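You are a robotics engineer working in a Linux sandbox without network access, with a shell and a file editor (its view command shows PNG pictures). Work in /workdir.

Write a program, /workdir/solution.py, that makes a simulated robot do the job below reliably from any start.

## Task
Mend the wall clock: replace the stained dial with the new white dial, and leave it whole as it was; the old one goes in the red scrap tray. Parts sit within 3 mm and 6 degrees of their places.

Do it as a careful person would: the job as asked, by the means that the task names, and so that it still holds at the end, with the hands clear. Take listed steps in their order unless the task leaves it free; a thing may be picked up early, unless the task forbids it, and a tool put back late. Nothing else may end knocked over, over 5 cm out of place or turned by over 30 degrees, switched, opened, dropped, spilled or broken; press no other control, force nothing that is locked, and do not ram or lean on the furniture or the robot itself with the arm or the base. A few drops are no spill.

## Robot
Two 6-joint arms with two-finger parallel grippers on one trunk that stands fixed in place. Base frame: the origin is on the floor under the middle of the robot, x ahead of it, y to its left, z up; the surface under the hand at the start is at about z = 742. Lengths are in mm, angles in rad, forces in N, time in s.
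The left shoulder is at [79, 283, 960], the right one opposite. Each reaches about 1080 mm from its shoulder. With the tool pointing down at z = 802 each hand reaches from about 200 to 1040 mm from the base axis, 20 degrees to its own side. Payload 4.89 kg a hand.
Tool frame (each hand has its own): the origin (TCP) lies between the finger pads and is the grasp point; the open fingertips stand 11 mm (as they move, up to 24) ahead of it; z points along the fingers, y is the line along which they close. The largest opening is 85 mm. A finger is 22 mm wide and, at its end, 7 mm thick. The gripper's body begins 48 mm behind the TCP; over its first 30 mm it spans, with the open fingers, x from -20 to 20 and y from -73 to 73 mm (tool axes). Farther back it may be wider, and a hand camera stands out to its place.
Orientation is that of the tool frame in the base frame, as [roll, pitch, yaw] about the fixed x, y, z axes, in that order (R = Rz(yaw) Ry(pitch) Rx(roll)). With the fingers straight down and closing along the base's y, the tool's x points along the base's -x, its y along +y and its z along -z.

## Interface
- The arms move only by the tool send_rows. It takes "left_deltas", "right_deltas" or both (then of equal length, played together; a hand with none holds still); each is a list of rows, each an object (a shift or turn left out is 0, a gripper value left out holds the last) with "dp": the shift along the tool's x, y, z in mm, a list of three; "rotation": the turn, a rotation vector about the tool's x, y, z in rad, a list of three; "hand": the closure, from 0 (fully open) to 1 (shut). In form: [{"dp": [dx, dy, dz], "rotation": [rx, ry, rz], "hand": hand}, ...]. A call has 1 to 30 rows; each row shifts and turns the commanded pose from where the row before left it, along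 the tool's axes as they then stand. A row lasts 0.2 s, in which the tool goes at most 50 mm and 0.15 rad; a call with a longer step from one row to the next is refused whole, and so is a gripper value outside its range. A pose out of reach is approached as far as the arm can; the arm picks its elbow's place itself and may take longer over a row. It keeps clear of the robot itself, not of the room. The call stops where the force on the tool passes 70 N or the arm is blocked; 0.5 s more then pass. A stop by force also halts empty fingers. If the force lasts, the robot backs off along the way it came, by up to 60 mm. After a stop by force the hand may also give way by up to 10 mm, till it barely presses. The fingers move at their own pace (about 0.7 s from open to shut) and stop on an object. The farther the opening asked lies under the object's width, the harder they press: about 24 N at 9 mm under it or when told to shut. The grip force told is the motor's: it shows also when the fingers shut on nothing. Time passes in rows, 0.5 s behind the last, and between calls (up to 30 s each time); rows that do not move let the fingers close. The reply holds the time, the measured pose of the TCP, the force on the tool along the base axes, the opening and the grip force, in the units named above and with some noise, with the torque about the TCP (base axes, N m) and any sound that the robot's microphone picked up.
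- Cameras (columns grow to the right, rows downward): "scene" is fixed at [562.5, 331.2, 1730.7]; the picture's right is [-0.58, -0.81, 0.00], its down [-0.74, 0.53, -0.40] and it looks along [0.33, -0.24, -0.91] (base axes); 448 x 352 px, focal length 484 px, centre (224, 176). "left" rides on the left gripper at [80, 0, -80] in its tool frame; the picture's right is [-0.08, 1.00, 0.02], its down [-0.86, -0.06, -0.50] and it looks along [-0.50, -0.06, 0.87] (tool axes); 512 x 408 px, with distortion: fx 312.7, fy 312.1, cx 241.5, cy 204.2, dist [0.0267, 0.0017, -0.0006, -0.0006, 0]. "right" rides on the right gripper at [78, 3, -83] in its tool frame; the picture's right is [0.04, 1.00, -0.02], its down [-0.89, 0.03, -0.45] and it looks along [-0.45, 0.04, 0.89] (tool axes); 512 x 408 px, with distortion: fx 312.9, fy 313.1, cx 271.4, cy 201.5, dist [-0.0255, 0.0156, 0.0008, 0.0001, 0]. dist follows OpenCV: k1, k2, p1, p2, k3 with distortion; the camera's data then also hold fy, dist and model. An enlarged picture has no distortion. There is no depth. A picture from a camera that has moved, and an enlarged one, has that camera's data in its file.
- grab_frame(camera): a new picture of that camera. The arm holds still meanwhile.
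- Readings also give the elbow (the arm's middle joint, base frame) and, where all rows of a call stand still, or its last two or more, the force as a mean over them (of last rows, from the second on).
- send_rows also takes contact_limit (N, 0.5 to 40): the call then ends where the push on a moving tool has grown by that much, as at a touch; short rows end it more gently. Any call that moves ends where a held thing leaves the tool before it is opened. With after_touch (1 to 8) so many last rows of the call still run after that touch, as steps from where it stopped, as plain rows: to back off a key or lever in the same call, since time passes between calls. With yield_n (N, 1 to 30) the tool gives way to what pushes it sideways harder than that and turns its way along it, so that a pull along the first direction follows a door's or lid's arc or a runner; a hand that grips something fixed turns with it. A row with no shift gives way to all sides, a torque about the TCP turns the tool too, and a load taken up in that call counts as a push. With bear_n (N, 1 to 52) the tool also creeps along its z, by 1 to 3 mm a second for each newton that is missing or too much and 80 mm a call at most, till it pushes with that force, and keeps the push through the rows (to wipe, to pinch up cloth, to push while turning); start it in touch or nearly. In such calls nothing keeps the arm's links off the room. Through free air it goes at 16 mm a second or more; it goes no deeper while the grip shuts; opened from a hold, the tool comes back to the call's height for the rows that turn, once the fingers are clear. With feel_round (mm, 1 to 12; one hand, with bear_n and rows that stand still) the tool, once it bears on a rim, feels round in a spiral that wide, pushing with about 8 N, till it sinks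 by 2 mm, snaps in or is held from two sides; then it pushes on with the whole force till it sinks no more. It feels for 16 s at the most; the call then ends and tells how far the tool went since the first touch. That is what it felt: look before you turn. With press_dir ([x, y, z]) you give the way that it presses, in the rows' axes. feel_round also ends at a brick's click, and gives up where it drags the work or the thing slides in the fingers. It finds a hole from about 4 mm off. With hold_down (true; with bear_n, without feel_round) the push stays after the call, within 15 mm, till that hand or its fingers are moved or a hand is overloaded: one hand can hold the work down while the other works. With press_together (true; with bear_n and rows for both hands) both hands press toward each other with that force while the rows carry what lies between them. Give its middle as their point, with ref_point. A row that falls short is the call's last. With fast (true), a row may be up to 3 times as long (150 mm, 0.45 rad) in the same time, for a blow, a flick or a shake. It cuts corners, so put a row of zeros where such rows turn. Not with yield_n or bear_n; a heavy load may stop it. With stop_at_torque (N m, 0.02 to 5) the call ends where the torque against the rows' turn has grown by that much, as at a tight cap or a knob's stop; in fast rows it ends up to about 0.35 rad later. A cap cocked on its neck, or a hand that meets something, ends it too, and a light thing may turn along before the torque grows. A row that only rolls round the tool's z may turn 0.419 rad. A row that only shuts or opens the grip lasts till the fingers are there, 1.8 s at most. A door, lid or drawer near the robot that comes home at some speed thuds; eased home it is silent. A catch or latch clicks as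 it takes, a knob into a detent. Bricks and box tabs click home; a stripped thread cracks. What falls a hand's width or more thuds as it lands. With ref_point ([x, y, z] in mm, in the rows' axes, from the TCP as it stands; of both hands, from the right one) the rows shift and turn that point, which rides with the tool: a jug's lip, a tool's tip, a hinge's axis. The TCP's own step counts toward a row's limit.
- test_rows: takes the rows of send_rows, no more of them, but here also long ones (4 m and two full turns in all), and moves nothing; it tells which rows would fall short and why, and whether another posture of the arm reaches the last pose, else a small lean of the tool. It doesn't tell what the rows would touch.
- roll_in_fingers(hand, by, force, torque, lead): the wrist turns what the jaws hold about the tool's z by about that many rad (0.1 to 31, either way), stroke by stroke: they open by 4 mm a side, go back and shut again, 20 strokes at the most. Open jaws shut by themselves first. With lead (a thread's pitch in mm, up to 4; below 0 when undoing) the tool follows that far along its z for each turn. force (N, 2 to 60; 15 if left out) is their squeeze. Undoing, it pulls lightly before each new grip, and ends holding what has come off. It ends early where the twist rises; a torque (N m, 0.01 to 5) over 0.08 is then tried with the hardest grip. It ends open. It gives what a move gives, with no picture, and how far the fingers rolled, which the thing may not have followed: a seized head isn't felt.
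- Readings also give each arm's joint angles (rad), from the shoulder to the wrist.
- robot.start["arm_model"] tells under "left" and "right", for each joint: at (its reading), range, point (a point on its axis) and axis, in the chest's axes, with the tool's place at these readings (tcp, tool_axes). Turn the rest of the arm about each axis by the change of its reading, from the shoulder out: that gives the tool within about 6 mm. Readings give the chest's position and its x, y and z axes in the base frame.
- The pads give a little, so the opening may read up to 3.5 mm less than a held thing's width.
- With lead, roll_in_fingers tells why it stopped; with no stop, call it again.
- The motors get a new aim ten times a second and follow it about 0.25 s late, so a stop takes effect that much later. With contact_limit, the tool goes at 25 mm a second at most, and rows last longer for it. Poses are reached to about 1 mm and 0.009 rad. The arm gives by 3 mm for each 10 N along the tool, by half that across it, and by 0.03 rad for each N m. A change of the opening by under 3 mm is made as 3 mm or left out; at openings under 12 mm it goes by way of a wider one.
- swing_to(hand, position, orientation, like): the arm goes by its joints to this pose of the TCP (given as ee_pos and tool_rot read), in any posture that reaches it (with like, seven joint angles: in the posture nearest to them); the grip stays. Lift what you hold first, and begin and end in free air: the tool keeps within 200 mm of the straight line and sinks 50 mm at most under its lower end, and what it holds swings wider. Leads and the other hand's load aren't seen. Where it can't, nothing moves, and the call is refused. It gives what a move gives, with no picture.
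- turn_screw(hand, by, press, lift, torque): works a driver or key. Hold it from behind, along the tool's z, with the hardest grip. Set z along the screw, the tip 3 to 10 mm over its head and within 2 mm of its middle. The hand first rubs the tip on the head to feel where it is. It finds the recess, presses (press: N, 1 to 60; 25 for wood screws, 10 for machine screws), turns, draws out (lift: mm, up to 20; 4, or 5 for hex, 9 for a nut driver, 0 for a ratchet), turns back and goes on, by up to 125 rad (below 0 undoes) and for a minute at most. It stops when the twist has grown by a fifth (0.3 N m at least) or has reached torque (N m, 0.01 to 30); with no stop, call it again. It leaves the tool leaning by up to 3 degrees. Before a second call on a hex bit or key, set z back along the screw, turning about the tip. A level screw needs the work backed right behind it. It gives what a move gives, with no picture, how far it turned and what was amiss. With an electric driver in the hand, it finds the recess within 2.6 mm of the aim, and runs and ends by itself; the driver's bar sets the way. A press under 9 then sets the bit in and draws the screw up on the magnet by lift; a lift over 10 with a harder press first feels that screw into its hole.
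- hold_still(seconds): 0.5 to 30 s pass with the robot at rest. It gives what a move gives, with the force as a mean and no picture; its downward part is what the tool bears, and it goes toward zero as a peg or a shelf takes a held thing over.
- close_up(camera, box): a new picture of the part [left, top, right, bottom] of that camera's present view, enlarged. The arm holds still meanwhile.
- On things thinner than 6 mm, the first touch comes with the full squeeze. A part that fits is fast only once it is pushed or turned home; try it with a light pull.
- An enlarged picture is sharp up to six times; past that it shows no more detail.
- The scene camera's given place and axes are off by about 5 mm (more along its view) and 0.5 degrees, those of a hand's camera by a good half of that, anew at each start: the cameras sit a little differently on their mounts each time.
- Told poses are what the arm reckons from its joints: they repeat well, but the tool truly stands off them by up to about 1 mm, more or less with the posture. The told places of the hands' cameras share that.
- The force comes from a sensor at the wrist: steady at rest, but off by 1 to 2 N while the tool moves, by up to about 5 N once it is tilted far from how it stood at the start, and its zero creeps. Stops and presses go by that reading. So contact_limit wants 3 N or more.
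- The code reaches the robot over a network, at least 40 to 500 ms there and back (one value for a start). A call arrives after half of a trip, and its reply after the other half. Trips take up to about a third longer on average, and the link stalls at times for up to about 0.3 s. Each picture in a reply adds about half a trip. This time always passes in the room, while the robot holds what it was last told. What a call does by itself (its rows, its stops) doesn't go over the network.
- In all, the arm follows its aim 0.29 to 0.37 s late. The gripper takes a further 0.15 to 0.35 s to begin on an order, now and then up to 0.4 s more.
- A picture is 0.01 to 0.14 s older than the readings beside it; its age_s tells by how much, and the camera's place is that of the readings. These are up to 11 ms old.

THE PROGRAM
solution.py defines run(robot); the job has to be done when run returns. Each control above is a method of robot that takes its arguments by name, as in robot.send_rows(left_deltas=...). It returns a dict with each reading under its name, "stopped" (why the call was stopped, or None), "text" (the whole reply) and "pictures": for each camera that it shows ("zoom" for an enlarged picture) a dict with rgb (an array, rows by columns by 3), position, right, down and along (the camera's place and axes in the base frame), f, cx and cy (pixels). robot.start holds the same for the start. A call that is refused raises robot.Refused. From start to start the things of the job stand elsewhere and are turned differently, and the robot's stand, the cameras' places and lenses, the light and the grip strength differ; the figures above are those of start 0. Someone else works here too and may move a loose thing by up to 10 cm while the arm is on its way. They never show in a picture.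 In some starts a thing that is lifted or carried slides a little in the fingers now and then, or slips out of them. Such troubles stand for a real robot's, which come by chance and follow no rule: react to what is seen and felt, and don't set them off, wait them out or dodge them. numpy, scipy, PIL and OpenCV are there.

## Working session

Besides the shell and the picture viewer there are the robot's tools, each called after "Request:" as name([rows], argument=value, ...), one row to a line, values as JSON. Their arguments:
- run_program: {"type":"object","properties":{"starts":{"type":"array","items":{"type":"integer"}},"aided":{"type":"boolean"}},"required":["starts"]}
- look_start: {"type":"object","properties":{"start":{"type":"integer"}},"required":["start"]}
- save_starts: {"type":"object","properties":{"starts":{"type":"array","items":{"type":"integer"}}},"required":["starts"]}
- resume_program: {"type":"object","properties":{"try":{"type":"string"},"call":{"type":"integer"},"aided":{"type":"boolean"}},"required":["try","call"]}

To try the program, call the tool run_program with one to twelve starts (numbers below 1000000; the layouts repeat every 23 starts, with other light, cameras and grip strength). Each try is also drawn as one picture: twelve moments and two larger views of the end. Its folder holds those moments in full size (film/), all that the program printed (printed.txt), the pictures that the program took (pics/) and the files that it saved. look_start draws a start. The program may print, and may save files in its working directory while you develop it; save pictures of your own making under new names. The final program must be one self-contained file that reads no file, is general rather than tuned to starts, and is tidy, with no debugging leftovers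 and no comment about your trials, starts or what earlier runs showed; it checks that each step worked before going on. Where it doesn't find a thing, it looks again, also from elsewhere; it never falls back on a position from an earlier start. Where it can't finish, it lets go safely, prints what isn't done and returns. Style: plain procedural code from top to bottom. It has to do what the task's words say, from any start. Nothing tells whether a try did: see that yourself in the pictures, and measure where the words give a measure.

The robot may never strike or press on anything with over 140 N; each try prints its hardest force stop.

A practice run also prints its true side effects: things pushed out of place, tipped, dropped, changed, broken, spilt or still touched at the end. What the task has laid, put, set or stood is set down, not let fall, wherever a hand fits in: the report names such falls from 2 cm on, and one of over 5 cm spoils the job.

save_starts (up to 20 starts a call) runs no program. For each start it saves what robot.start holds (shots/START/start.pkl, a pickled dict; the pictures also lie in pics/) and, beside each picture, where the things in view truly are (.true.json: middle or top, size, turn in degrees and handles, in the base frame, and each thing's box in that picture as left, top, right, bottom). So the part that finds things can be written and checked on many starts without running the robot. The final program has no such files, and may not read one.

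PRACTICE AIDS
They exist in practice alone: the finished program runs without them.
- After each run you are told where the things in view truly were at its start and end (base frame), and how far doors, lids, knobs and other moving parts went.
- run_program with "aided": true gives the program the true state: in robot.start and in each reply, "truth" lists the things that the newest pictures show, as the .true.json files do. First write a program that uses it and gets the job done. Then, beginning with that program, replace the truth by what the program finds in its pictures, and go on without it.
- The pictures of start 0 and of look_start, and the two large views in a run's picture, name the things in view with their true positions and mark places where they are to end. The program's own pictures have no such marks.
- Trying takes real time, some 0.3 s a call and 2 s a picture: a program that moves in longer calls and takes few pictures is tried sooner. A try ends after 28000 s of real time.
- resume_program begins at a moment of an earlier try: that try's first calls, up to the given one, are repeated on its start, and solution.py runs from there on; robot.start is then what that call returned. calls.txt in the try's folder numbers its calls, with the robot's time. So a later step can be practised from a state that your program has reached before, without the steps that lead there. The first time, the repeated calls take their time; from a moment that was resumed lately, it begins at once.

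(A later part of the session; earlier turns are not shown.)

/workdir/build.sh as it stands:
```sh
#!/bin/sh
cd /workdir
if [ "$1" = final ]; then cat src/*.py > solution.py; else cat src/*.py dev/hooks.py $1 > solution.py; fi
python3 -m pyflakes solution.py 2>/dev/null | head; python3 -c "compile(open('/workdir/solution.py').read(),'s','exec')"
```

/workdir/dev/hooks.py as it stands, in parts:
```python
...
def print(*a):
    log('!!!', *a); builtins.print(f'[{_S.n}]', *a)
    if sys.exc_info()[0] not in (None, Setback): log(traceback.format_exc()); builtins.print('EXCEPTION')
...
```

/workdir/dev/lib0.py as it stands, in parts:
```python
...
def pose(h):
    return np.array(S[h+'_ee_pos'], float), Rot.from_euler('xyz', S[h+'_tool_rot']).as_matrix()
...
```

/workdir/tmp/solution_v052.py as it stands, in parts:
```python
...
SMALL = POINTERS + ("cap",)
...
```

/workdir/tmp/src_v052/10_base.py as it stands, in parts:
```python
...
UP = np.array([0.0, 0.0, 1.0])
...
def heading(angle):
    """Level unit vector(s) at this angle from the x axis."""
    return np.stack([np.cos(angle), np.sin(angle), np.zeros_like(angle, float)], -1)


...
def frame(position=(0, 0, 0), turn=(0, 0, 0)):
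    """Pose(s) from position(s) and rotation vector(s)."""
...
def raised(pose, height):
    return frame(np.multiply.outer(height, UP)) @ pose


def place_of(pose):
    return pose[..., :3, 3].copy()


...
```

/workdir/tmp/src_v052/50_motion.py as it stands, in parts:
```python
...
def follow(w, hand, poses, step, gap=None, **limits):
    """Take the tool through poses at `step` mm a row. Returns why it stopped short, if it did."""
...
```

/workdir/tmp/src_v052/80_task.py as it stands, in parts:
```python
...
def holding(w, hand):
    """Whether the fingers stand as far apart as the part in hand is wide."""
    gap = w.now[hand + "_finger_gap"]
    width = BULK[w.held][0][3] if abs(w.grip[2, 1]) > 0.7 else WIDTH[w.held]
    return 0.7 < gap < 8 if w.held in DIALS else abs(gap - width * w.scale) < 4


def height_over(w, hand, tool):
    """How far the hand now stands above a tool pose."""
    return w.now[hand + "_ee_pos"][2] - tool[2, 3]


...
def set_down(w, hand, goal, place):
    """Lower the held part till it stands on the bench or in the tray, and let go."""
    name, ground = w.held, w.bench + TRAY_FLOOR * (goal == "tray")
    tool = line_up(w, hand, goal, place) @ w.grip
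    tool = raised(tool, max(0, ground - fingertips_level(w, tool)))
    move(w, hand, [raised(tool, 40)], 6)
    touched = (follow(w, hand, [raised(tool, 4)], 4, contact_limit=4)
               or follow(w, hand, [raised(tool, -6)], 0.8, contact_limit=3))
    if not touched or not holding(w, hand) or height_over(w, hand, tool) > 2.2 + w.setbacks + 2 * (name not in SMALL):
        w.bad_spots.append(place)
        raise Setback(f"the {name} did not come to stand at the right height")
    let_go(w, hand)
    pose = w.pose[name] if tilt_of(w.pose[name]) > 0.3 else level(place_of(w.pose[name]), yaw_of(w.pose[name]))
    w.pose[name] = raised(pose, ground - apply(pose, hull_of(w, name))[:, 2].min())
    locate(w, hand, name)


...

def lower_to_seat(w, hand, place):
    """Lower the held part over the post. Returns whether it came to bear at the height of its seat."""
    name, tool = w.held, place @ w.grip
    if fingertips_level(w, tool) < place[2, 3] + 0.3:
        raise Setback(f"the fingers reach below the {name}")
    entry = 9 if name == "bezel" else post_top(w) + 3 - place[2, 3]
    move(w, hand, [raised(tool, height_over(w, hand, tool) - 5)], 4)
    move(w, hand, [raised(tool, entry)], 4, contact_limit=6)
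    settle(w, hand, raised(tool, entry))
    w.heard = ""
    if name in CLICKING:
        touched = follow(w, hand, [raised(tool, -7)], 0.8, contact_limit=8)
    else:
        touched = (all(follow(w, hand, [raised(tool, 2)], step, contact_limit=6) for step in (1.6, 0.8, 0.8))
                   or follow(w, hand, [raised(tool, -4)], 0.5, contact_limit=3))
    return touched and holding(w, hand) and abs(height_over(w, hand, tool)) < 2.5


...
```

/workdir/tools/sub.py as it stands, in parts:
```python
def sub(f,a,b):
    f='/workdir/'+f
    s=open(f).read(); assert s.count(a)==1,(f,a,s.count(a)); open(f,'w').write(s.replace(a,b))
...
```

```bash
cd /workdir
cat > solution.py <<'E'
import numpy as np
from scipy.spatial.transform import Rotation as Ro
np.set_printoptions(precision=2,suppress=True)
def run(robot):
    r=robot.start
    h=min(('left','right'),key=lambda h:r[h+'_finger_gap'])
    R=Ro.from_euler('xyz',r[h+'_tool_rot']).as_matrix()
    def st(r): print(r['time'], r[h+'_ee_pos'], 'F', r[h+'_force'], (r['stopped'] or '')[:18], end=' ')
    def show():
        T={t['name']:t for t in robot.grab_frame(camera=h)['truth']}
        print([(k[:4],T[k]['centre'],T[k]['tilt']) for k in ('clock case','hour hand') if k in T])
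    st(r); show()
    for i in range(5):
        r=robot.send_rows(**{h+'_deltas':[{'dp':(-0.8*R[2]).tolist()}]*12},contact_limit=6); st(r); show()
        if not r['stopped']: break
E
sed -n 110,150p src/50_motion.py; awk '{printf "%s:%s:%s ", $1,$2,substr($4,1,2)} END{print ""}' runs/052_start176/calls.txt | cut -c2400-5200
```

```text
def move(w, hand, poses, step, gap=None, **limits):
    """Like follow, but a stop is a setback."""
    stopped = follow(w, hand, poses, step, gap, **limits)
    if stopped:
        raise Setback(stopped)


def settle(w, hand, goal):
    """Take out what the arm misses its aim by."""
    for _ in range(3):
        miss = inverse(goal) @ tool_pose(w, hand)
        if apart(goal, tool_pose(w, hand)) < 0.6 and within(miss, 1, 0.008):
            return
        w.aim[hand] = goal @ frame(0.7 * place_of(miss), 0.6 * turn_of(miss))
        move(w, hand, [goal], 2)


def set_gap(w, hand, gap):
    send(w, hand, [{"hand": 1 - gap / 85}, {}])
    return w.now[hand + "_finger_gap"]


def route(w, hand, goal, gap):
    """Poses to the goal that keep the tool and its load over the terrain, and the arm in range and off the wall."""
    start = w.aim[hand]
    progress = np.linspace(0, 1, 60)[:, None]
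    swing = wrap(yaw_of(goal) - yaw_of(start))
    ways = []
    for turn in (swing, swing - np.copysign(2 * np.pi, swing)):
        lean = turn_of(inverse(level((0, 0, 0), turn) @ start) @ goal)
        way = frame(turn=progress * turn * UP) @ start @ frame(turn=progress * lean)
        way[:, :3, 3] = place_of(start) + progress * (place_of(goal) - place_of(start))
        ways.append(way)
    way = min(ways, key=lambda poses: np.abs(np.diff(posture(w, hand, poses)[1])).sum())
    points = gripper_points(gap)
    if w.held and hand == w.holder:
        middles, radii, _ = bulk_of(w, w.held, np.eye(4))
        spokes = np.vstack([share * heading(np.arange(0, 6.28, 0.15)) for share in np.linspace(0.1, 1, 7)])
        load = np.vstack([middle + radius * spokes for middle, radius in zip(middles, radii)])
        points = np.vstack([points, apply(inverse(w.grip), load)])
198:393.2:se 199:393.4:gr 200:393.8:cl 201:395.9:se 202:397.1:se 203:399.3:se 204:400.9:se 205:403.1:se 206:404.7:se 207:407.3:se 208:407.4:gr 209:407.6:cl 210:409.6:se 211:411.5:se 212:412.7:se 213:414.9:se 214:416.4:se 215:418.0:se 216:421.0:se 217:422.2:se 218:422.3:gr 219:422.5:cl 220:424.4:se 221:426.4:se 222:427.5:se 223:429.7:se 224:431.2:se 225:432.8:se 226:435.7:se 227:436.9:se 228:437.1:gr 229:437.2:cl 230:439.2:se 231:441.0:se 232:442.1:se 233:444.3:se 234:445.9:se 235:447.5:se 236:450.3:se 237:453.2:se 238:453.3:gr 239:453.5:cl 240:455.1:se 241:458.1:se 242:460.3:se 243:461.9:se 244:464.4:se 245:464.6:gr 246:464.9:cl 247:467.1:se 248:467.2:gr 249:467.6:cl 250:469.7:se 251:470.9:se 252:473.1:se 253:474.9:se 254:477.1:se 255:478.7:se 256:481.2:se 257:481.4:gr 258:481.5:cl 259:483.6:se 260:485.5:se 261:487.7:se 262:491.9:se 263:494.3:se 264:495.9:se 265:498.5:se 266:498.6:gr 267:499.0:cl 268:501.5:se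 269:501.6:gr 270:503.9:se 271:505.1:se 272:506.3:se 273:508.5:se 274:510.2:se 275:514.8:se 276:514.9:gr 277:516.9:se 278:519.5:se 279:519.6:gr 280:519.8:cl 281:521.5:se 282:524.4:se 283:527.1:se 284:528.7:se 285:531.3:se 286:531.4:gr 287:531.7:cl 288:533.4:se 289:536.2:se 290:536.3:gr 291:538.5:se 292:540.7:se 293:542.3:se 294:546.1:se 295:552.3:se 296:553.4:se 297:554.6:se 298:557.0:se 299:560.8:se 300:562.8:se 301:564.6:se 302:566.0:se 303:568.0:se 304:570.1:se 305:573.5:se 306:576.1:se 307:577.5:se 308:579.3:se 309:579.4:gr 310:579.6:cl 311:581.6:se 312:583.6:se 313:584.7:se 314:586.8:se 315:588.5:se 316:590.2:se 317:593.2:se 318:594.4:se 319:594.5:gr 320:594.7:cl 321:596.6:se 322:598.6:se 323:599.8:se 324:601.8:se 325:603.4:se 326:604.9:se 327:607.9:se 328:609.1:se 329:609.2:gr 330:609.4:cl 331:611.4:se 332:613.4:se 333:615.3:se 334:616.9:se 335:618.6:se 336:621.4:se 337:624.4:se 338:624.5:gr 339:624.7:cl 340:626.4:se 341:629.4:se 342:631.9:se 343:633.5:se 344:636.0:se 345:636.3:gr 346:636.7:cl 347:641.3:se 348:641.4:gr 349:641.8:cl 350:643.9:se 351:645.1:se 352:647.3:se 353:648.9:se 354:651.0:se 355:652.5:se 356:655.2:se 357:655.4:gr 358:655.5:cl 359:657.5:se 360:659.4:se 361:664.2:se 362:667.0:se 363:668.5:se 364:671.1:se 365:671.2:gr 366:671.6:cl 367:675.7:se 368:675.8:gr 369:676.1:cl 370:678.3:se 371:680.5:se 372:682.2:se 373:684.4:se 374:686.0:se 375:688.6:se 376:688.8:gr 377:688.9:cl 378:691.0:se 379:692.8:se 380:696.2:se 381:698.8:se 382:700.4:se 383:703.0:se 384:703.1:gr 385:703.6:cl 386:705.9:se 387:706.0:gr 388:706.3:cl 389:708.4:se 390:709.6:se 391:710.8:se 392:712.0:se 393:714.1:se 394:715.9:se 395:718.1:se 396:719.7:se 397:722.3:se 398:722.4:gr 399:722.6:cl 400:724.6:se 401:726.6:se 402:727.8:se 403:728.9:se 404:732.2:se 405:735.0:se 406:736.2:se 407:736.3:gr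 408:736.5:cl 409:738.5:se 410:740.3:se 411:744.5:se 412:746.0:se 413:74
```

Request:
resume_program(try="052_start180", call=245, aided=true)

```text
start 180: the program ran to its end; ended at 441 s after 11 calls; force stops 0; side effects: ck hour is still touched; picture: runs/058_start180/film.png
truly, at the start (base frame, mm): clock case middle [775.0, -415.0, 772.0], turned -127.0 degrees; white dial middle [485.0, -578.0, 746.0], turned -31.0 degrees; hour hand middle [754.0, -417.0, 781.0], turned 143.0 degrees; minute hand middle [782.0, -420.0, 791.0], turned -127.0 degrees; brass hand cap middle [763.0, -406.0, 805.0], turned -127.0 degrees; cream bezel middle [763.0, -406.0, 783.0], turned -127.0 degrees; stained dial middle [767.0, -408.0, 781.0], turned -127.0 degrees; scrap top [895.0, -211.0, 742.0], turned -105.0 degrees
truly, at the end (base frame, mm): clock case middle [776.0, -415.0, 772.0], turned -127.0 degrees; white dial middle [768.0, -409.0, 781.0], turned -126.0 degrees; hour hand middle [755.0, -417.0, 808.0], turned 143.0 degrees; minute hand middle [656.0, -547.0, 743.0], turned -126.0 degrees; brass hand cap middle [768.0, -581.0, 746.0], turned -127.0 degrees; cream bezel middle [685.0, -185.0, 755.0], turned -127.0 degrees; stained dial middle [901.0, -205.0, 750.0], turned -146.0 degrees; scrap top [895.0, -211.0, 742.0], turned -105.0 degrees; red scrap tray middle [895.0, -211.0, 750.0], turned -105.0 degrees; leaflet middle [964.0, -602.0, 870.0], turned -124.0 degrees
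431.8 [763.1, -406.4, 826.3] F [0.5, -0.6, -0.1] stopped in row 7 ( [('cloc', [776.0, -415.0, 772.0], 0), ('hour', [756.0, -417.0, 808.0], 0)]
433.6 [762.9, -406.4, 826.1] F [0.1, -0.9, 0.2] stopped in row 5 ( [('cloc', [776.0, -415.0, 772.0], 0), ('hour', [756.0, -418.0, 808.0], 0)]
435.5 [762.8, -406.5, 826.0] F [0.1, -0.4, 0.2] stopped in row 6 ( [('cloc', [776.0, -415.0, 772.0], 0), ('hour', [755.0, -418.0, 808.0], 0)]
437.4 [762.7, -406.5, 825.9] F [0.2, -0.5, 0.5] stopped in row 5 ( [('cloc', [776.0, -415.0, 772.0], 0), ('hour', [755.0, -418.0, 808.0], 0)]
439.1 [762.8, -406.5, 826.0] F [-0.1, -0.6, 0.8] stopped in row 4 ( [('cloc', [776.0, -415.0, 772.0], 0), ('hour', [755.0, -417.0, 808.0], 0)]
440.8 [762.7, -406.5, 825.9] F [-0.1, -0.8, 0.5] stopped in row 5 ( [('cloc', [776.0, -415.0, 772.0], 0), ('hour', [755.0, -417.0, 808.0], 0)]
```

```bash
cd /workdir
cat > solution.py <<'E'
import numpy as np
from scipy.spatial.transform import Rotation as Ro
np.set_printoptions(precision=2,suppress=True)
def run(robot):
    r=robot.start
    h=min(('left','right'),key=lambda h:abs(r[h+'_finger_gap']-18))
    R=Ro.from_euler('xyz',r[h+'_tool_rot']).as_matrix()
    def st(r): print(r['time'], r[h+'_ee_pos'], 'F', r[h+'_force'], (r['stopped'] or '')[:18], end=' ')
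    def show():
        T={t['name']:t for t in robot.grab_frame(camera=h)['truth']}
        print([(k[:4],T[k]['centre'],T[k]['foot_top_z'],T[k]['tilt']) for k in ('clock case','hour hand','minute hand','brass hand cap') if k in T and np.linalg.norm(np.subtract(T[k]['centre'],r[h+'_ee_pos'])[:2])<40])
    st(r); show()
    for i in range(4):
        r=robot.send_rows(**{h+'_deltas':[{}]*(12 if i else 6)},bear_n=5,press_dir=(-R[2]).tolist(),hold_down=True); st(r); show()
E
```

```text
(no output)
```

Request:
resume_program(try="052_start180", call=245, aided=true)

```text
start 180: the program ran to its end; ended at 444 s after 9 calls; force stops 0; side effects: ck hour is still touched; picture: runs/059_start180/film.png
truly, at the start (base frame, mm): clock case middle [775.0, -415.0, 772.0], turned -127.0 degrees; white dial middle [485.0, -578.0, 746.0], turned -31.0 degrees; hour hand middle [754.0, -417.0, 781.0], turned 143.0 degrees; minute hand middle [782.0, -420.0, 791.0], turned -127.0 degrees; brass hand cap middle [763.0, -406.0, 805.0], turned -127.0 degrees; cream bezel middle [763.0, -406.0, 783.0], turned -127.0 degrees; stained dial middle [767.0, -408.0, 781.0], turned -127.0 degrees; scrap top [895.0, -211.0, 742.0], turned -105.0 degrees
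truly, at the end (base frame, mm): clock case middle [776.0, -415.0, 772.0], turned -127.0 degrees; white dial middle [768.0, -409.0, 781.0], turned -126.0 degrees; hour hand middle [755.0, -417.0, 808.0], turned 143.0 degrees; minute hand middle [656.0, -547.0, 743.0], turned -126.0 degrees; brass hand cap middle [768.0, -581.0, 746.0], turned -127.0 degrees; cream bezel middle [685.0, -185.0, 755.0], turned -127.0 degrees; stained dial middle [901.0, -205.0, 750.0], turned -146.0 degrees; scrap top [895.0, -211.0, 742.0], turned -105.0 degrees; red scrap tray middle [895.0, -211.0, 750.0], turned -105.0 degrees; leaflet middle [964.0, -602.0, 870.0], turned -124.0 degrees
431.8 [763.1, -406.4, 826.3] F [0.5, -0.6, -0.1] stopped in row 7 ( [('cloc', [776.0, -415.0, 772.0], [738.0, 805.0], 0), ('hour', [756.0, -417.0, 808.0], [803.0, 814.0], 0)]
433.9 [763.0, -406.4, 826.2] F [-1.3, -0.7, 6.0]  [('cloc', [776.0, -415.0, 772.0], [738.0, 805.0], 0), ('hour', [756.0, -418.0, 808.0], [803.0, 814.0], 0)]
437.3 [762.9, -406.5, 826.1] F [-1.2, -0.4, 6.0]  [('cloc', [776.0, -415.0, 772.0], [738.0, 805.0], 0), ('hour', [756.0, -418.0, 808.0], [803.0, 814.0], 0)]
440.6 [762.8, -406.5, 826.0] F [-1.2, -1.0, 3.8]  [('cloc', [776.0, -415.0, 772.0], [738.0, 805.0], 0), ('hour', [755.0, -418.0, 808.0], [802.0, 813.0], 0)]
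443.9 [762.7, -406.5, 825.8] F [-1.3, -0.6, 3.5]  [('cloc', [776.0, -415.0, 772.0], [738.0, 805.0], 0), ('hour', [755.0, -417.0, 808.0], [802.0, 813.0], 0)]
```

Request:
resume_program(try="052_start176", call=213, aided=true)

```text
start 176: the program ran to its end; ended at 427 s after 9 calls; force stops 0; side effects: ck minute is still touched; ck minute does not stay where it was left; picture: runs/060_start176/film.png
truly, at the start (base frame, mm): clock case middle [642.0, 364.0, 772.0], turned -46.0 degrees; white dial middle [573.0, 659.0, 748.0], turned 99.0 degrees; hour hand middle [641.0, 344.0, 780.0], turned -136.0 degrees; minute hand middle [648.0, 369.0, 790.0], turned -46.0 degrees; brass hand cap middle [632.0, 354.0, 803.0], turned -46.0 degrees; cream bezel middle [632.0, 354.0, 782.0], turned -46.0 degrees; stained dial middle [635.0, 357.0, 780.0], turned -46.0 degrees; scrap top [789.0, 138.0, 744.0], turned -76.0 degrees; green paint sample middle [797.0, -15.0, 759.0], turned -3.0 degrees; red scrap tray middle [789.0, 138.0, 753.0], turned -76.0 degrees; blue paint sample middle [855.0, -88.0, 759.0], turned -112.0 degrees; fern stamp middle [889.0, 0.0, 753.0], turned 67.0 degrees
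truly, at the end (base frame, mm): clock case middle [642.0, 363.0, 772.0], turned -46.0 degrees; white dial middle [635.0, 356.0, 780.0], turned -46.0 degrees; hour hand middle [644.0, 349.0, 780.0], turned -113.0 degrees; minute hand middle [647.0, 369.0, 805.0], turned -46.0 degrees; brass hand cap middle [589.0, 512.0, 748.0], turned -52.0 degrees; cream bezel middle [853.0, 369.0, 756.0], turned -46.0 degrees; stained dial middle [790.0, 147.0, 752.0], turned -56.0 degrees; scrap top [789.0, 138.0, 744.0], turned -76.0 degrees; red scrap tray middle [789.0, 138.0, 753.0], turned -76.0 degrees; green paint sample middle [797.0, -15.0, 759.0], turned -3.0 degrees; leaflet middle [938.0, 650.0, 873.0], turned -60.0 degrees; fern stamp middle [889.0, 0.0, 753.0], turned 67.0 degrees
truly, parts that move: brown carton left wall turns from 90 (shut) to 0 (open) degrees: 2 at the start, 2 to 2 on the way, 2 at the end
414.9 [631.6, 353.9, 825.3] F [0.3, 1.6, 0.2] stopped in row 8 ( [('cloc', [642.0, 364.0, 772.0], [740.0, 803.0], 0), ('hour', [640.0, 344.0, 780.0], [775.0, 785.0], 0), ('minu', [647.0, 369.0, 806.0], [800.0, 811.0], 1)]
417.0 [631.4, 353.7, 825.4] F [1.1, 3.3, 4.1]  [('cloc', [642.0, 364.0, 772.0], [740.0, 803.0], 0), ('hour', [644.0, 349.0, 780.0], [775.0, 785.0], 0), ('minu', [647.0, 368.0, 806.0], [800.0, 811.0], 1)]
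420.4 [631.6, 353.8, 825.3] F [1.1, 3.2, 4.0]  [('cloc', [642.0, 363.0, 772.0], [740.0, 803.0], 0), ('hour', [644.0, 349.0, 780.0], [775.0, 785.0], 0), ('minu', [647.0, 368.0, 806.0], [800.0, 811.0], 1)]
423.8 [631.6, 353.9, 825.2] F [1.0, 3.4, 4.1]  [('cloc', [642.0, 363.0, 772.0], [740.0, 803.0], 0), ('hour', [644.0, 349.0, 780.0], [775.0, 785.0], 0), ('minu', [647.0, 369.0, 805.0], [800.0, 811.0], 1)]
427.1 [631.8, 353.9, 825.0] F [-0.5, 5.1, 4.2]  [('cloc', [642.0, 363.0, 772.0], [740.0, 803.0], 0), ('hour', [644.0, 349.0, 780.0], [775.0, 785.0], 0), ('minu', [647.0, 369.0, 805.0], [800.0, 811.0], 0)]
```

Request:
resume_program(try="052_start176", call=314, aided=true)

```text
start 176: the program ran to its end; ended at 599 s after 9 calls; force stops 0; side effects: ck hour is still touched; ck hour does not stay where it was left; picture: runs/061_start176/film.png
truly, at the start (base frame, mm): clock case middle [642.0, 364.0, 772.0], turned -46.0 degrees; white dial middle [573.0, 659.0, 748.0], turned 99.0 degrees; hour hand middle [641.0, 344.0, 780.0], turned -136.0 degrees; minute hand middle [648.0, 369.0, 790.0], turned -46.0 degrees; brass hand cap middle [632.0, 354.0, 803.0], turned -46.0 degrees; cream bezel middle [632.0, 354.0, 782.0], turned -46.0 degrees; stained dial middle [635.0, 357.0, 780.0], turned -46.0 degrees; scrap top [789.0, 138.0, 744.0], turned -76.0 degrees; green paint sample middle [797.0, -15.0, 759.0], turned -3.0 degrees; red scrap tray middle [789.0, 138.0, 753.0], turned -76.0 degrees; blue paint sample middle [855.0, -88.0, 759.0], turned -112.0 degrees; fern stamp middle [889.0, 0.0, 753.0], turned 67.0 degrees
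truly, at the end (base frame, mm): clock case middle [642.0, 363.0, 772.0], turned -46.0 degrees; white dial middle [635.0, 356.0, 780.0], turned -46.0 degrees; hour hand middle [641.0, 343.0, 805.0], turned -136.0 degrees; cream bezel middle [853.0, 369.0, 756.0], turned -46.0 degrees; stained dial middle [790.0, 147.0, 752.0], turned -56.0 degrees; scrap top [789.0, 138.0, 744.0], turned -76.0 degrees; red scrap tray middle [789.0, 138.0, 753.0], turned -76.0 degrees; green paint sample middle [797.0, -15.0, 759.0], turned -3.0 degrees; leaflet middle [938.0, 650.0, 873.0], turned -60.0 degrees; fern stamp middle [889.0, 0.0, 753.0], turned 67.0 degrees
586.8 [634.4, 357.3, 828.6] F [-1.1, 2.1, 0.4] stopped in row 7 ( [('cloc', [642.0, 363.0, 772.0], [740.0, 803.0], 0), ('hour', [642.0, 343.0, 806.0], [801.0, 811.0], 0)]
589.0 [634.2, 357.4, 828.5] F [-1.7, 2.2, 4.8]  [('cloc', [642.0, 363.0, 772.0], [740.0, 803.0], 0), ('hour', [642.0, 343.0, 806.0], [801.0, 811.0], 0)]
592.4 [634.2, 357.5, 828.4] F [-2.0, 2.3, 4.6]  [('cloc', [642.0, 363.0, 772.0], [740.0, 803.0], 0), ('hour', [642.0, 343.0, 806.0], [800.0, 811.0], 0)]
595.8 [634.1, 357.5, 828.3] F [-1.7, 2.5, 4.3]  [('cloc', [642.0, 363.0, 772.0], [740.0, 803.0], 0), ('hour', [642.0, 343.0, 805.0], [800.0, 811.0], 0)]
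599.1 [634.1, 357.6, 828.2] F [-2.1, 2.7, 4.1]  [('cloc', [642.0, 363.0, 772.0], [740.0, 803.0], 0), ('hour', [641.0, 343.0, 805.0], [800.0, 811.0], 0)]
```

```bash
cd /workdir
cat > solution.py <<'E'
import numpy as np
from scipy.spatial.transform import Rotation as Ro
np.set_printoptions(precision=2,suppress=True)
def run(robot):
    r=robot.start
    h=min(('left','right'),key=lambda h:abs(r[h+'_finger_gap']-18))
    R=Ro.from_euler('xyz',r[h+'_tool_rot']).as_matrix()
    p0=np.array(r[h+'_ee_pos'])
    for k in (0,2,4,1,3,5):
        n=1.2*np.array([np.cos(k*np.pi/3),np.sin(k*np.pi/3),0])
        up=p0+n+[0,0,6]-r[h+'_ee_pos']
        rows=[{'dp':(R.T@[0,0,up[2]-6]/4).tolist()}]*4*int(up[2]>8)+[{'dp':(R.T@[up[0],up[1],6 if up[2]>8 else up[2]]/4).tolist()}]*4
        r=robot.send_rows(**{h+'_deltas':rows+[{'dp':(-1.6*R[2]).tolist()}]*9+[{}]},contact_limit=6)
        print(k,n[:2],r[h+'_ee_pos']-p0,'F',r[h+'_force'],(r['stopped'] or '')[:18])
E
for s in 053_start170 052_start175; do awk '{printf "%s:%s:%s ", $1,$2,substr($4,1,2)} END{print ""}' runs/$s/calls.txt | cut -c380-1500; done
```

```text
e 37:75.8:se 38:77.9:se 39:80.3:se 40:85.0:se 41:88.4:se 42:89.7:se 43:93.0:se 44:93.3:gr 45:95.3:se 46:98.4:se 47:102.1:se 48:104.3:se 49:105.9:se 50:106.2:gr 51:108.0:se 52:111.1:se 53:114.9:se 54:117.1:se 55:123.0:se 56:123.3:gr 57:125.2:se 58:129.0:se 59:130.7:se 60:133.5:se 61:133.7:gr 62:137.9:se 63:138.3:gr 64:140.8:se 65:143.2:se 66:145.3:se 67:149.8:se 68:156.2:se 69:157.5:se 70:158.8:se 71:161.6:se 72:164.9:se 73:167.0:se 74:169.3:se 75:171.5:se 76:173.8:se 77:178.2:se 78:179.7:se 79:182.4:se 80:182.8:gr 81:183.2:cl 82:185.1:se 83:188.2:se 84:190.5:se 85:192.0:se 86:194.8:se 87:195.0:gr 88:195.7:cl 89:197.6:se 90:200.5:se 91:200.8:gr 92:203.3:se 93:205.6:se 94:207.6:se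 95:212.3:se 96:212.6:gr 97:214.8:se 98:217.6:se 99:217.9:gr 100:218.3:cl 101:220.2:se 102:223.4:se 103:225.9:se 104:227.6:se 105:230.3:se 106:230.6:gr 107:231.2:cl 108:235.8:se 109:236.1:gr 110:238.5:se 111:240.8:se 112:242.8:se 113:247.5:se 114:247.8:gr 115:250.6:se 116:254.0:se 117:254.3:gr 118:254.7:cl 119:256.6:se 120:259.7:se 121:262.8:se 122:264.7:se 123:267.5:se 124:267.8:gr 125:268.4:cl 126:272.3:se 127:272.6:gr 128:275.0
e 37:84.3:se 38:86.7:se 39:91.6:se 40:95.7:se 41:97.2:se 42:100.6:se 43:101.0:gr 44:103.0:se 45:106.3:se 46:108.8:se 47:110.7:se 48:113.5:se 49:113.9:gr 50:118.7:se 51:119.1:gr 52:121.7:se 53:123.1:se 54:125.6:se 55:127.5:se 56:132.3:se 57:138.8:se 58:140.2:se 59:141.7:se 60:143.2:se 61:144.6:se 62:147.3:se 63:150.8:se 64:153.0:se 65:156.5:se 66:158.5:se 67:160.5:se 68:161.9:se 69:164.2:se 70:166.7:se 71:171.4:se 72:172.8:se 73:175.9:se 74:176.2:gr 75:176.7:cl 76:178.7:se 77:181.9:se 78:184.5:se 79:186.4:se 80:189.3:se 81:189.7:gr 82:190.4:cl 83:192.3:se 84:196.4:se 85:196.8:gr 86:199.4:se 87:201.8:se 88:203.9:se 89:208.8:se 90:209.1:gr 91:211.6:se 92:216.2:se 93:216.5:gr 94:217.2:cl 95:219.2:se 96:221.2:se 97:222.9:se 98:224.7:se 99:225.1:gr 100:225.6:cl 101:227.6:se 102:229.4:se 103:231.1:se 104:233.2:se 105:233.5:gr 106:234.0:cl 107:236.0:se 108:239.3:se 109:242.1:se 110:244.0:se 111:246.8:se 112:247.2:gr 113:247.9:cl 114:252.5:se 115:252.8:gr 116:255.4:se 117:257.8:se 118:259.7:se 119:264.5:se 120:264.9:gr 121:267.8:se 122:272.9:se 123:273.2:gr 124:273.7:cl 125:275.8:se 126:279.1:se 127:282.0:se 128:
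```

Request:
resume_program(try="052_start180", call=245)

```text
start 180: the program ran to its end; ended at 451 s after 6 calls; force stops 0; side effects: ck hour is still touched; picture: runs/062_start180/film.png
truly, at the start (base frame, mm): clock case middle [775.0, -415.0, 772.0], turned -127.0 degrees; white dial middle [485.0, -578.0, 746.0], turned -31.0 degrees; hour hand middle [754.0, -417.0, 781.0], turned 143.0 degrees; minute hand middle [782.0, -420.0, 791.0], turned -127.0 degrees; brass hand cap middle [763.0, -406.0, 805.0], turned -127.0 degrees; cream bezel middle [763.0, -406.0, 783.0], turned -127.0 degrees; stained dial middle [767.0, -408.0, 781.0], turned -127.0 degrees; scrap top [895.0, -211.0, 742.0], turned -105.0 degrees
truly, at the end (base frame, mm): clock case middle [776.0, -415.0, 772.0], turned -127.0 degrees; white dial middle [768.0, -409.0, 781.0], turned -126.0 degrees; hour hand middle [755.0, -418.0, 808.0], turned 143.0 degrees; minute hand middle [656.0, -547.0, 743.0], turned -126.0 degrees; brass hand cap middle [768.0, -581.0, 746.0], turned -127.0 degrees; cream bezel middle [685.0, -185.0, 755.0], turned -127.0 degrees; stained dial middle [901.0, -205.0, 750.0], turned -146.0 degrees; scrap top [895.0, -211.0, 742.0], turned -105.0 degrees; red scrap tray middle [895.0, -211.0, 750.0], turned -105.0 degrees; leaflet middle [964.0, -602.0, 870.0], turned -124.0 degrees
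0 [1.2 0. ] [1.4 0.  1.4] F [0.5, -0.7, -0.1] stopped in row 10 
2 [-0.6   1.04] [-0.5  0.6 -0.4] F [0.3, -1.0, -0.3] stopped in row 12 
4 [-0.6  -1.04] [-0.9  0.  -8.4] F [0.7, -0.2, -0.4] 
1 [0.6  1.04] [0.5 0.6 0.5] F [-0.2, -0.5, 0.4] stopped in row 15 
3 [-1.2  0. ] [-0.4  0.5 -0.4] F [0.5, -0.5, -1.6] stopped in row 12 
5 [ 0.6  -1.04] [-0.1 -0.3 -0.3] F [0.0, -0.2, -0.3] stopped in row 11
```

Request:
resume_program(try="052_start176", call=213)

```text
start 176: the program ran to its end; ended at 435 s after 6 calls; force stops 0; side effects: ck minute is still touched; picture: runs/063_start176/film.png
truly, at the start (base frame, mm): clock case middle [642.0, 364.0, 772.0], turned -46.0 degrees; white dial middle [573.0, 659.0, 748.0], turned 99.0 degrees; hour hand middle [641.0, 344.0, 780.0], turned -136.0 degrees; minute hand middle [648.0, 369.0, 790.0], turned -46.0 degrees; brass hand cap middle [632.0, 354.0, 803.0], turned -46.0 degrees; cream bezel middle [632.0, 354.0, 782.0], turned -46.0 degrees; stained dial middle [635.0, 357.0, 780.0], turned -46.0 degrees; scrap top [789.0, 138.0, 744.0], turned -76.0 degrees; green paint sample middle [797.0, -15.0, 759.0], turned -3.0 degrees; red scrap tray middle [789.0, 138.0, 753.0], turned -76.0 degrees; blue paint sample middle [855.0, -88.0, 759.0], turned -112.0 degrees; fern stamp middle [889.0, 0.0, 753.0], turned 67.0 degrees
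truly, at the end (base frame, mm): clock case middle [641.0, 363.0, 772.0], turned -46.0 degrees; white dial middle [635.0, 356.0, 780.0], turned -46.0 degrees; hour hand middle [644.0, 348.0, 780.0], turned -112.0 degrees; minute hand middle [647.0, 368.0, 806.0], turned -46.0 degrees; brass hand cap middle [589.0, 512.0, 748.0], turned -52.0 degrees; cream bezel middle [853.0, 369.0, 756.0], turned -46.0 degrees; stained dial middle [790.0, 147.0, 752.0], turned -56.0 degrees; scrap top [789.0, 138.0, 744.0], turned -76.0 degrees; red scrap tray middle [789.0, 138.0, 753.0], turned -76.0 degrees; green paint sample middle [797.0, -15.0, 759.0], turned -3.0 degrees; leaflet middle [938.0, 650.0, 873.0], turned -60.0 degrees; fern stamp middle [889.0, 0.0, 753.0], turned 67.0 degrees
0 [1.2 0. ] [ 1.1 -0.3  0.6] F [-0.4, 0.9, -0.2] stopped in row 11 
2 [-0.6   1.04] [ 0.2  0.3 -7.2] F [1.6, 2.3, 0.8] 
4 [-0.6  -1.04] [-0.8 -0.5  0.6] F [0.5, 1.3, 0.0] stopped in row 14 
1 [0.6  1.04] [-0.1  0.4 -7.6] F [-0.6, 0.9, -0.3] 
3 [-1.2  0. ] [-0.3  0.  -0.1] F [0.8, 1.3, 0.6] stopped in row 15 
5 [ 0.6  -1.04] [ 0.1 -0.8  0.4] F [-0.2, 1.6, 0.4] stopped in row 11
```

Request:
resume_program(try="053_start172", call=238)

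```text
start 172: the program ran to its end; ended at 477 s after 6 calls; force stops 0; side effects: ck cap is still touched; picture: runs/064_start172/film.png
truly, at the start (base frame, mm): clock case middle [820.0, 248.0, 779.0], turned -75.0 degrees; white dial middle [752.0, -31.0, 755.0], turned 128.0 degrees; hour hand middle [809.0, 232.0, 787.0], turned -165.0 degrees; minute hand middle [828.0, 250.0, 797.0], turned -75.0 degrees; brass hand cap middle [806.0, 245.0, 810.0], turned -75.0 degrees; cream bezel middle [806.0, 245.0, 789.0], turned -75.0 degrees; stained dial middle [810.0, 246.0, 787.0], turned -75.0 degrees; scrap top [775.0, 489.0, 751.0], turned -99.0 degrees; green paint sample middle [678.0, -217.0, 769.0], turned -69.0 degrees; red scrap tray middle [775.0, 489.0, 760.0], turned -99.0 degrees; blue paint sample middle [638.0, -334.0, 769.0], turned -66.0 degrees
truly, at the end (base frame, mm): clock case middle [819.0, 249.0, 779.0], turned -75.0 degrees; white dial middle [810.0, 247.0, 787.0], turned -74.0 degrees; hour hand middle [809.0, 232.0, 787.0], turned -165.0 degrees; minute hand middle [827.0, 252.0, 797.0], turned -74.0 degrees; brass hand cap middle [805.0, 245.0, 815.0], turned -74.0 degrees; cream bezel middle [660.0, 104.0, 763.0], turned -75.0 degrees; stained dial middle [781.0, 500.0, 759.0], turned -49.0 degrees; red scrap tray middle [775.0, 489.0, 760.0], turned -99.0 degrees; leaflet middle [1115.0, 293.0, 880.0], turned -91.0 degrees; green paint sample middle [678.0, -217.0, 769.0], turned -69.0 degrees
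0 [1.2 0. ] [ 1.1 -0.1  1.2] F [0.0, 0.5, 0.9] stopped in row 11 
2 [-0.6   1.04] [0.1 0.7 0.7] F [0.5, -1.1, -0.1] stopped in row 11 
4 [-0.6  -1.04] [-0.5 -0.7 -3.3] F [0.0, 0.8, 1.2] stopped in row 13 
1 [0.6  1.04] [0.  0.5 0.6] F [0.1, -0.7, 1.5] stopped in row 15 
3 [-1.2  0. ] [-0.8  0.3 -0.4] F [0.6, -1.0, 0.2] stopped in row 12 
5 [ 0.6  -1.04] [-0.1 -0.7  0.5] F [0.4, 0.0, 0.2] stopped in row 12
```

```bash
cd /workdir
cat > solution.py <<'E'
import numpy as np
np.set_printoptions(precision=2,suppress=True)
def run(robot):
    r=robot.start
    for h in ('left','right'):
        print(h, r[h+'_ee_pos'], r[h+'_tool_rot'], 'F', r[h+'_force'], 'T', r[h+'_torque'], 'gap', r[h+'_finger_gap'], r[h+'_grasp_force'])
    print(r['stopped'])
    T={}
    for c in ('left','right','scene'):
        T.update({t['name']:t for t in robot.grab_frame(camera=c)['truth']})
    for k in ('clock case','cream bezel','minute hand'):
        if k in T: print({a:b for a,b in T[k].items() if a not in('box','handles','size')})
E
```

```text
(no output)
```

Request:
resume_program(try="053_start170", call=47, aided=true)

```text
start 170: the program ran to its end; ended at 104 s after 3 calls; force stops 0; side effects: ck bezel is still touched; picture: runs/065_start170/film.png
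truly, at the start (base frame, mm): clock case middle [752.0, 225.0, 779.0], turned -86.0 degrees; white dial middle [862.0, 33.0, 755.0], turned -141.0 degrees; hour hand middle [738.0, 211.0, 787.0], turned -176.0 degrees; minute hand middle [760.0, 226.0, 797.0], turned -86.0 degrees; brass hand cap middle [737.0, 224.0, 810.0], turned -86.0 degrees; cream bezel middle [737.0, 224.0, 789.0], turned -86.0 degrees; stained dial middle [742.0, 224.0, 787.0], turned -86.0 degrees; scrap top [807.0, 468.0, 751.0], turned -87.0 degrees; red scrap tray middle [807.0, 468.0, 760.0], turned -87.0 degrees; green paint sample middle [735.0, -187.0, 766.0], turned -47.0 degrees; fern stamp middle [845.0, -180.0, 760.0], turned -6.0 degrees
truly, at the end (base frame, mm): clock case middle [752.0, 225.0, 779.0], turned -86.0 degrees; white dial middle [862.0, 33.0, 755.0], turned -141.0 degrees; hour hand middle [738.0, 210.0, 787.0], turned -176.0 degrees; minute hand middle [760.0, 225.0, 797.0], turned -86.0 degrees; brass hand cap middle [737.0, 224.0, 810.0], turned -86.0 degrees; cream bezel middle [612.0, 441.0, 767.0], turned -86.0 degrees; stained dial middle [742.0, 224.0, 787.0], turned -86.0 degrees; scrap top [807.0, 468.0, 751.0], turned -87.0 degrees; red scrap tray middle [807.0, 468.0, 760.0], turned -87.0 degrees
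left [606.9, 513.7, 791.6] [3.089, 0.009, -3.067] F [-1.1, 0.4, -0.5] T [0.11, -0.1, -0.01] gap 26.8 96.8
right [351.5, -146.3, 1061.9] [-3.138, 0.002, 3.088] F [0.2, -0.5, -0.4] T [0.07, 0.03, 0.02] gap 0.0 68.6
None
{'name': 'clock case', 'centre': [752.0, 225.0, 779.0], 'yaw': -86.0, 'tilt': 0, 'foot_top_z': [747.0, 810.0]}
{'name': 'cream bezel', 'centre': [612.0, 441.0, 767.0], 'yaw': -86.0, 'tilt': 2, 'foot_top_z': [747.0, 787.0]}
{'name': 'minute hand', 'centre': [760.0, 225.0, 797.0], 'yaw': -86.0, 'tilt': 0, 'foot_top_z': [792.0, 802.0]}
```

Request:
resume_program(try="052_start175", call=96, aided=true)

```text
start 175: the program ran to its end; ended at 223 s after 3 calls; force stops 0; side effects: ck minute is still touched; picture: runs/066_start175/film.png
truly, at the start (base frame, mm): clock case middle [803.0, -11.0, 774.0], turned -91.0 degrees; white dial middle [873.0, -311.0, 750.0], turned -129.0 degrees; hour hand middle [788.0, -25.0, 782.0], turned 179.0 degrees; minute hand middle [811.0, -11.0, 792.0], turned -91.0 degrees; brass hand cap middle [788.0, -11.0, 805.0], turned -91.0 degrees; cream bezel middle [788.0, -11.0, 784.0], turned -91.0 degrees; stained dial middle [793.0, -11.0, 782.0], turned -91.0 degrees; scrap top [872.0, 243.0, 746.0], turned -76.0 degrees; green paint sample middle [559.0, -504.0, 762.0], turned -60.0 degrees; fern stamp middle [715.0, -495.0, 754.0], turned -8.0 degrees
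truly, at the end (base frame, mm): clock case middle [802.0, -12.0, 774.0], turned -91.0 degrees; white dial middle [873.0, -311.0, 750.0], turned -129.0 degrees; hour hand middle [788.0, -26.0, 782.0], turned 179.0 degrees; minute hand middle [719.0, -366.0, 779.0], turned -92.0 degrees; brass hand cap middle [829.0, -184.0, 749.0], turned -91.0 degrees; cream bezel middle [664.0, -295.0, 758.0], turned -91.0 degrees; stained dial middle [792.0, -12.0, 782.0], turned -91.0 degrees; scrap top [872.0, 243.0, 746.0], turned -76.0 degrees; fern stamp middle [715.0, -495.0, 754.0], turned -8.0 degrees; pink knob pack middle [805.0, -541.0, 788.0], turned -5.0 degrees
left [402.6, 213.3, 1062.8] [3.14, 0.0, -2.806] F [0.0, 0.7, 0.3] T [-0.08, 0.01, 0.0] gap 62.0 0.0
right [696.2, -364.7, 800.6] [-3.133, 0.002, 3.119] F [2.0, -0.1, 1.5] T [0.05, 0.24, -0.01] gap 18.2 31.3
stopped in row 5 (right hand): the force on the tool changed by as much as was asked; the commanded pose now lies on the row's line, as far along as the tool got
{'name': 'clock case', 'centre': [802.0, -12.0, 774.0], 'yaw': -91.0, 'tilt': 0, 'foot_top_z': [742.0, 805.0]}
{'name': 'cream bezel', 'centre': [664.0, -295.0, 758.0], 'yaw': -91.0, 'tilt': 0, 'foot_top_z': [742.0, 774.0]}
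{'name': 'minute hand', 'centre': [719.0, -366.0, 779.0], 'yaw': -92.0, 'tilt': 0, 'foot_top_z': [774.0, 784.0]}
```

```bash
cd /workdir && cat tools/sub.py && python3 - <<'E'
import sys; sys.path.insert(0,'tools')
from sub import sub, swap
f='src/80_task.py'
sub(f,"or follow(w, hand, [raised(tool, -6)], 0.8, contact_limit=3))","or follow(w, hand, [raised(tool, -15)], 0.8, contact_limit=3))")
sub(f,'''def lower_to_seat(w, hand, place):''','''def thread_on(w, hand, tool, entry):
    """Lower the held part from `entry` above a tool pose. Returns the pose last aimed at, and whether it met anything.
    A small part that catches on the post's pointed tip is tried again beside the spot where it got lowest."""
    depth, step, limit = (-7, 0.8, 8) if w.held in CLICKING else (2, 1.6, 6)
    aim, stops = tool, []
    for way in heading(2.4 * np.arange(10)):
        touched = follow(w, hand, [raised(aim, entry), raised(aim, depth)], step, contact_limit=limit)
        if w.held not in SMALL or not holding(w, hand) or height_over(w, hand, tool) < max(2.5, entry - 9):
            break
        stops.append(w.now[hand + "_ee_pos"] - place_of(tool))
        aim = frame(min(stops, key=lambda stop: stop[2]) * (1 - UP) + 1.1 * way) @ tool
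    return aim, touched


def lower_to_seat(w, hand, place):''')
sub(f,'''    if name in CLICKING:
        touched = follow(w, hand, [raised(tool, -7)], 0.8, contact_limit=8)
    else:
        touched = (all(follow(w, hand, [raised(tool, 2)], step, contact_limit=6) for step in (1.6, 0.8, 0.8))
                   or follow(w, hand, [raised(tool, -4)], 0.5, contact_limit=3))
''','''    tool, touched = thread_on(w, hand, tool, entry)
    if name not in CLICKING:
        held_up = touched and all(follow(w, hand, [raised(tool, 2)], 0.8, contact_limit=6) for _ in range(2))
        touched = held_up or follow(w, hand, [raised(tool, -4)], 0.5, contact_limit=3)
''')
E
grep -n "^UP" src/10_base.py; cat dev/cling.py; sed -n 1,80p dev/hooks.py
```

```text
def sub(f,a,b):
    f='/workdir/'+f
    s=open(f).read(); assert s.count(a)==1,(f,a,s.count(a)); open(f,'w').write(s.replace(a,b))
import re
def swap(f,name,new):
    f='/workdir/'+f
    s=open(f).read(); a=s.index(f'def {name}('); m=re.search(r'\n\n\n(?=\S)|\n*\Z',s[a:]); open(f,'w').write(s[:a]+new.strip('\n')+s[a+m.start():])
14:UP = np.array([0.0, 0.0, 1.0])

_risen = dial_has_risen
def dial_has_risen(w, view, height):
    r = _risen(w, view, height); log('  dial_has_risen', r)
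    if r: builtins.print('REAL CLING')
    return r or w.held == 'hour hand'


# ======================= DEV HOOKS
import sys, pickle, time, traceback, builtins
np.set_printoptions(precision=2, suppress=True, linewidth=220)
_LOG = open('log.txt', 'w'); _TRACE = open('trace.pkl', 'wb'); _S = SimpleNamespace(n=0, truth={}, w=None, views=0, t=0, fmax=0, fresh=set())
_TN = {'clock case': 'case', 'brass hand cap': 'cap', 'cream bezel': 'bezel', 'red scrap tray': 'tray'}
def log(*a): _LOG.write(' '.join(map(str, a)) + '\n'); _LOG.flush()
def print(*a):
    log('!!!', *a); builtins.print(f'[{_S.n}]', *a)
    if sys.exc_info()[0] not in (None, Setback): log(traceback.format_exc()); builtins.print('EXCEPTION')
def _dump(x): pickle.dump(x, _TRACE); _TRACE.flush()
def _truth(r):
    if r.get('truth'): _S.fresh = set()
    for t in r.get('truth') or []:
        if 'centre' in t:
            n = _TN.get(t['name'], t['name']); n = 'bezel' if 'bezel' in n else 'cap' if 'hand cap' in n else n
            _S.truth[n] = t; _S.fresh.add(n)
def _tp(n):
    t = _S.truth[n]; a = np.radians(t['yaw'] + 90)
    return level(np.array([*t['centre'][:2], t['foot_top_z'][0]]) - (n != 'tray') * heading(a) * (t['size'][1] - t['size'][0]) / 2, a)
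def _cmp(w, n):
    if n not in w.pose: return f'{n}: unknown'
    s = f"{n} at {place_of(w.pose[n])} yaw {np.degrees(yaw_of(w.pose[n])):.1f} tilt {np.degrees(tilt_of(w.pose[n])):.1f}"
    if n in _S.fresh: s += f"  ERR {place_of(w.pose[n]) - place_of(_tp(n))} yaw {np.degrees(wrap(yaw_of(w.pose[n]) - yaw_of(_tp(n)))):.1f} truetilt {_S.truth[n]['tilt']}"
    return s
class _Spy:
    def __init__(s, robot): s.r, s.start, s.Refused = robot, robot.start, robot.Refused; _truth(s.start)
    def __getattr__(s, name):
        def call(**kw):
            r = getattr(s.r, name)(**kw); _S.n += 1; _truth(r)
            if name in ('grab_frame', 'close_up'): return r
            _S.t = r['time']
            extra = [l for l in r['text'].split('\n') if not l.startswith(('left', 'right', 'chest', 'time', 'hardest', 'stops so', 'stopped', 'truth'))]
            for h in HANDS:
                if h + '_deltas' in kw or kw.get('hand') == h:
                    rows = kw.get(h + '_deltas', [])
                    log(f"      #{_S.n} t={r['time']:.0f} {h[0]} {len(rows)}r {({k: v for k, v in kw.items() if 'deltas' not in k and k != 'press_dir'} or '')} p={r[h+'_ee_pos']} F={r[h+'_force']} gap={r[h+'_finger_gap']}/{r[h+'_grasp_force']:.0f}" + (f" otherF={r[OTHER[h]+'_force']} {r[OTHER[h]+'_ee_pos']}" if np.linalg.norm(r[OTHER[h]+'_force']) > 4 else ''), (r['stopped'] or '').split('; the commanded')[0][:220], [e[:110] for e in extra if e and e not in (r['stopped'] or '')] or '')
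            return r
        return call
def _light(x):
    if isinstance(x, SimpleNamespace) and hasattr(x, 'rgb'): return ('view', x.id, x.pose, cv2.imencode('.png', (x.clear * 255).astype(np.uint8))[1].tobytes())
    if isinstance(x, (list, tuple)): return [_light(v) for v in x]
    if isinstance(x, dict): return {k: _light(v) for k, v in x.items() if k not in ('pictures', 'truth', 'text', 'arm_model')}
    if isinstance(x, np.ndarray) and x.size > 5000: return ('packed', cv2.imencode('.png', x.astype(np.uint16))[1].tobytes())
    return x
_make_view = make_view
def make_view(w, camera, picture):
    v = _make_view(w, camera, picture); v.id = _S.views; _S.views += 1
    _dump(('view', v.id, _S.n, camera, {k: x for k, x in vars(v).items() if k not in ('rgb', 'clear', 'fields')}, cv2.imencode('.png', v.rgb.astype(np.uint8))[1].tobytes(), {n: _S.truth[n] for n in _S.fresh}, _light(v)[3]))
    return v
def _spy(name, tell, snap=True, before=None):
    if name not in globals(): return
    inner = globals()[name]
    def outer(w, *a, **k):
        _S.w = w; t0 = time.process_time()
        if snap: _dump(('call', name, _S.n, _light({k: v for k, v in vars(w).items() if k != 'robot'}), _light(a)))
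        if before: log(before(w, *a))
        r = inner(w, *a, **k)
        if tell: log(f"  {name} [{time.process_time() - t0:.1f}s] {tell(w, r, *a)}")
        return r
    globals()[name] = outer
_spy('search', lambda w, r, v, sh, seeds, *a: f"  v{v[0].id} n={len(seeds)} mark {r[1]:.2f}", False)
_spy('read_noon', lambda w, r, v, *a: f"  v{v.id} match {r[1]:.2f}", False)
_spy('spot_clock', lambda w, r, *a: f"{r} scale {w.scale:.3f} " + _cmp(w, 'case'))
_spy('survey_clock', lambda w, r, *a: f"scale {w.scale:.4f} true {_S.truth.get('case', {'size': [0, 0]})['size'][1] / 229.3:.4f} tweak {place_of(w.tweak[w.main])} " + _cmp(w, 'case'))
_spy('track_clock', lambda w, r, *a: f"{r} " + _cmp(w, 'case'))
_spy('read_clock_turn', lambda w, r, *a: f"{r} " + _cmp(w, 'case'))
_spy('spot_tray', lambda w, r, *a: f"{r} " + _cmp(w, 'tray') + f" size {getattr(w, 'tray_size', 0)}")
_spy('track_tray', lambda w, r, *a: f"{r} " + _cmp(w, 'tray'))
_spy('spot_white_dial', lambda w, r, *a: f"{r} " + _cmp(w, 'white dial'))
_spy('find_lying', lambda w, r, h, v, n: f"{r} " + _cmp(w, n))
_spy('measure_grip', lambda w, r, *a: f'{r} ' + _cmp(w, w.held) + f" intool {place_of(inverse(w.grip))}")
_spy('inspect', lambda w, r, h, n: _cmp(w, n))
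_spy('find_again', lambda w, r, h, n: f"{r} {whereabouts(w, n)} " + _cmp(w, n))
_spy('likely_spots', lambda w, r, h, n, s, reach: f"{reach} {np.round(r).tolist()}")
_spy('hunt', lambda w, r, v, n, s, reach: f"{reach} v{v[0].id} mark {r[1]:.2f} at {place_of(r[0])} tilt {np.degrees(tilt_of(r[0])):.0f}")
_spy('lower_to_seat', lambda w, r, h, p: f"{bool(r)} over {height_over(w, h, p @ w.grip):.1f}")
_spy('read_pointers', None)
_spy('map_bench', lambda w, r, *a: f"front {w.front} wall {w.wall}")
```

```bash
cd /workdir && cat > dev/bias.py <<'E'

_thread = thread_on
_rng = np.random.default_rng(int(time.time()))
def thread_on(w, hand, tool, entry):
    if w.held not in SMALL: return _thread(w, hand, tool, entry)
    bias = 1.6 * heading(_rng.uniform(0, 6.28)); n = _S.n
    aim, touched = _thread(w, hand, frame(bias) @ tool, entry)
    builtins.print(f'  {w.held}: bias {bias[:2]} tries {_S.n - n} ends at {w.now[hand + "_ee_pos"] - place_of(tool)}')
    return aim, touched
E
./build.sh dev/bias.py
```

```text
(no output)
```

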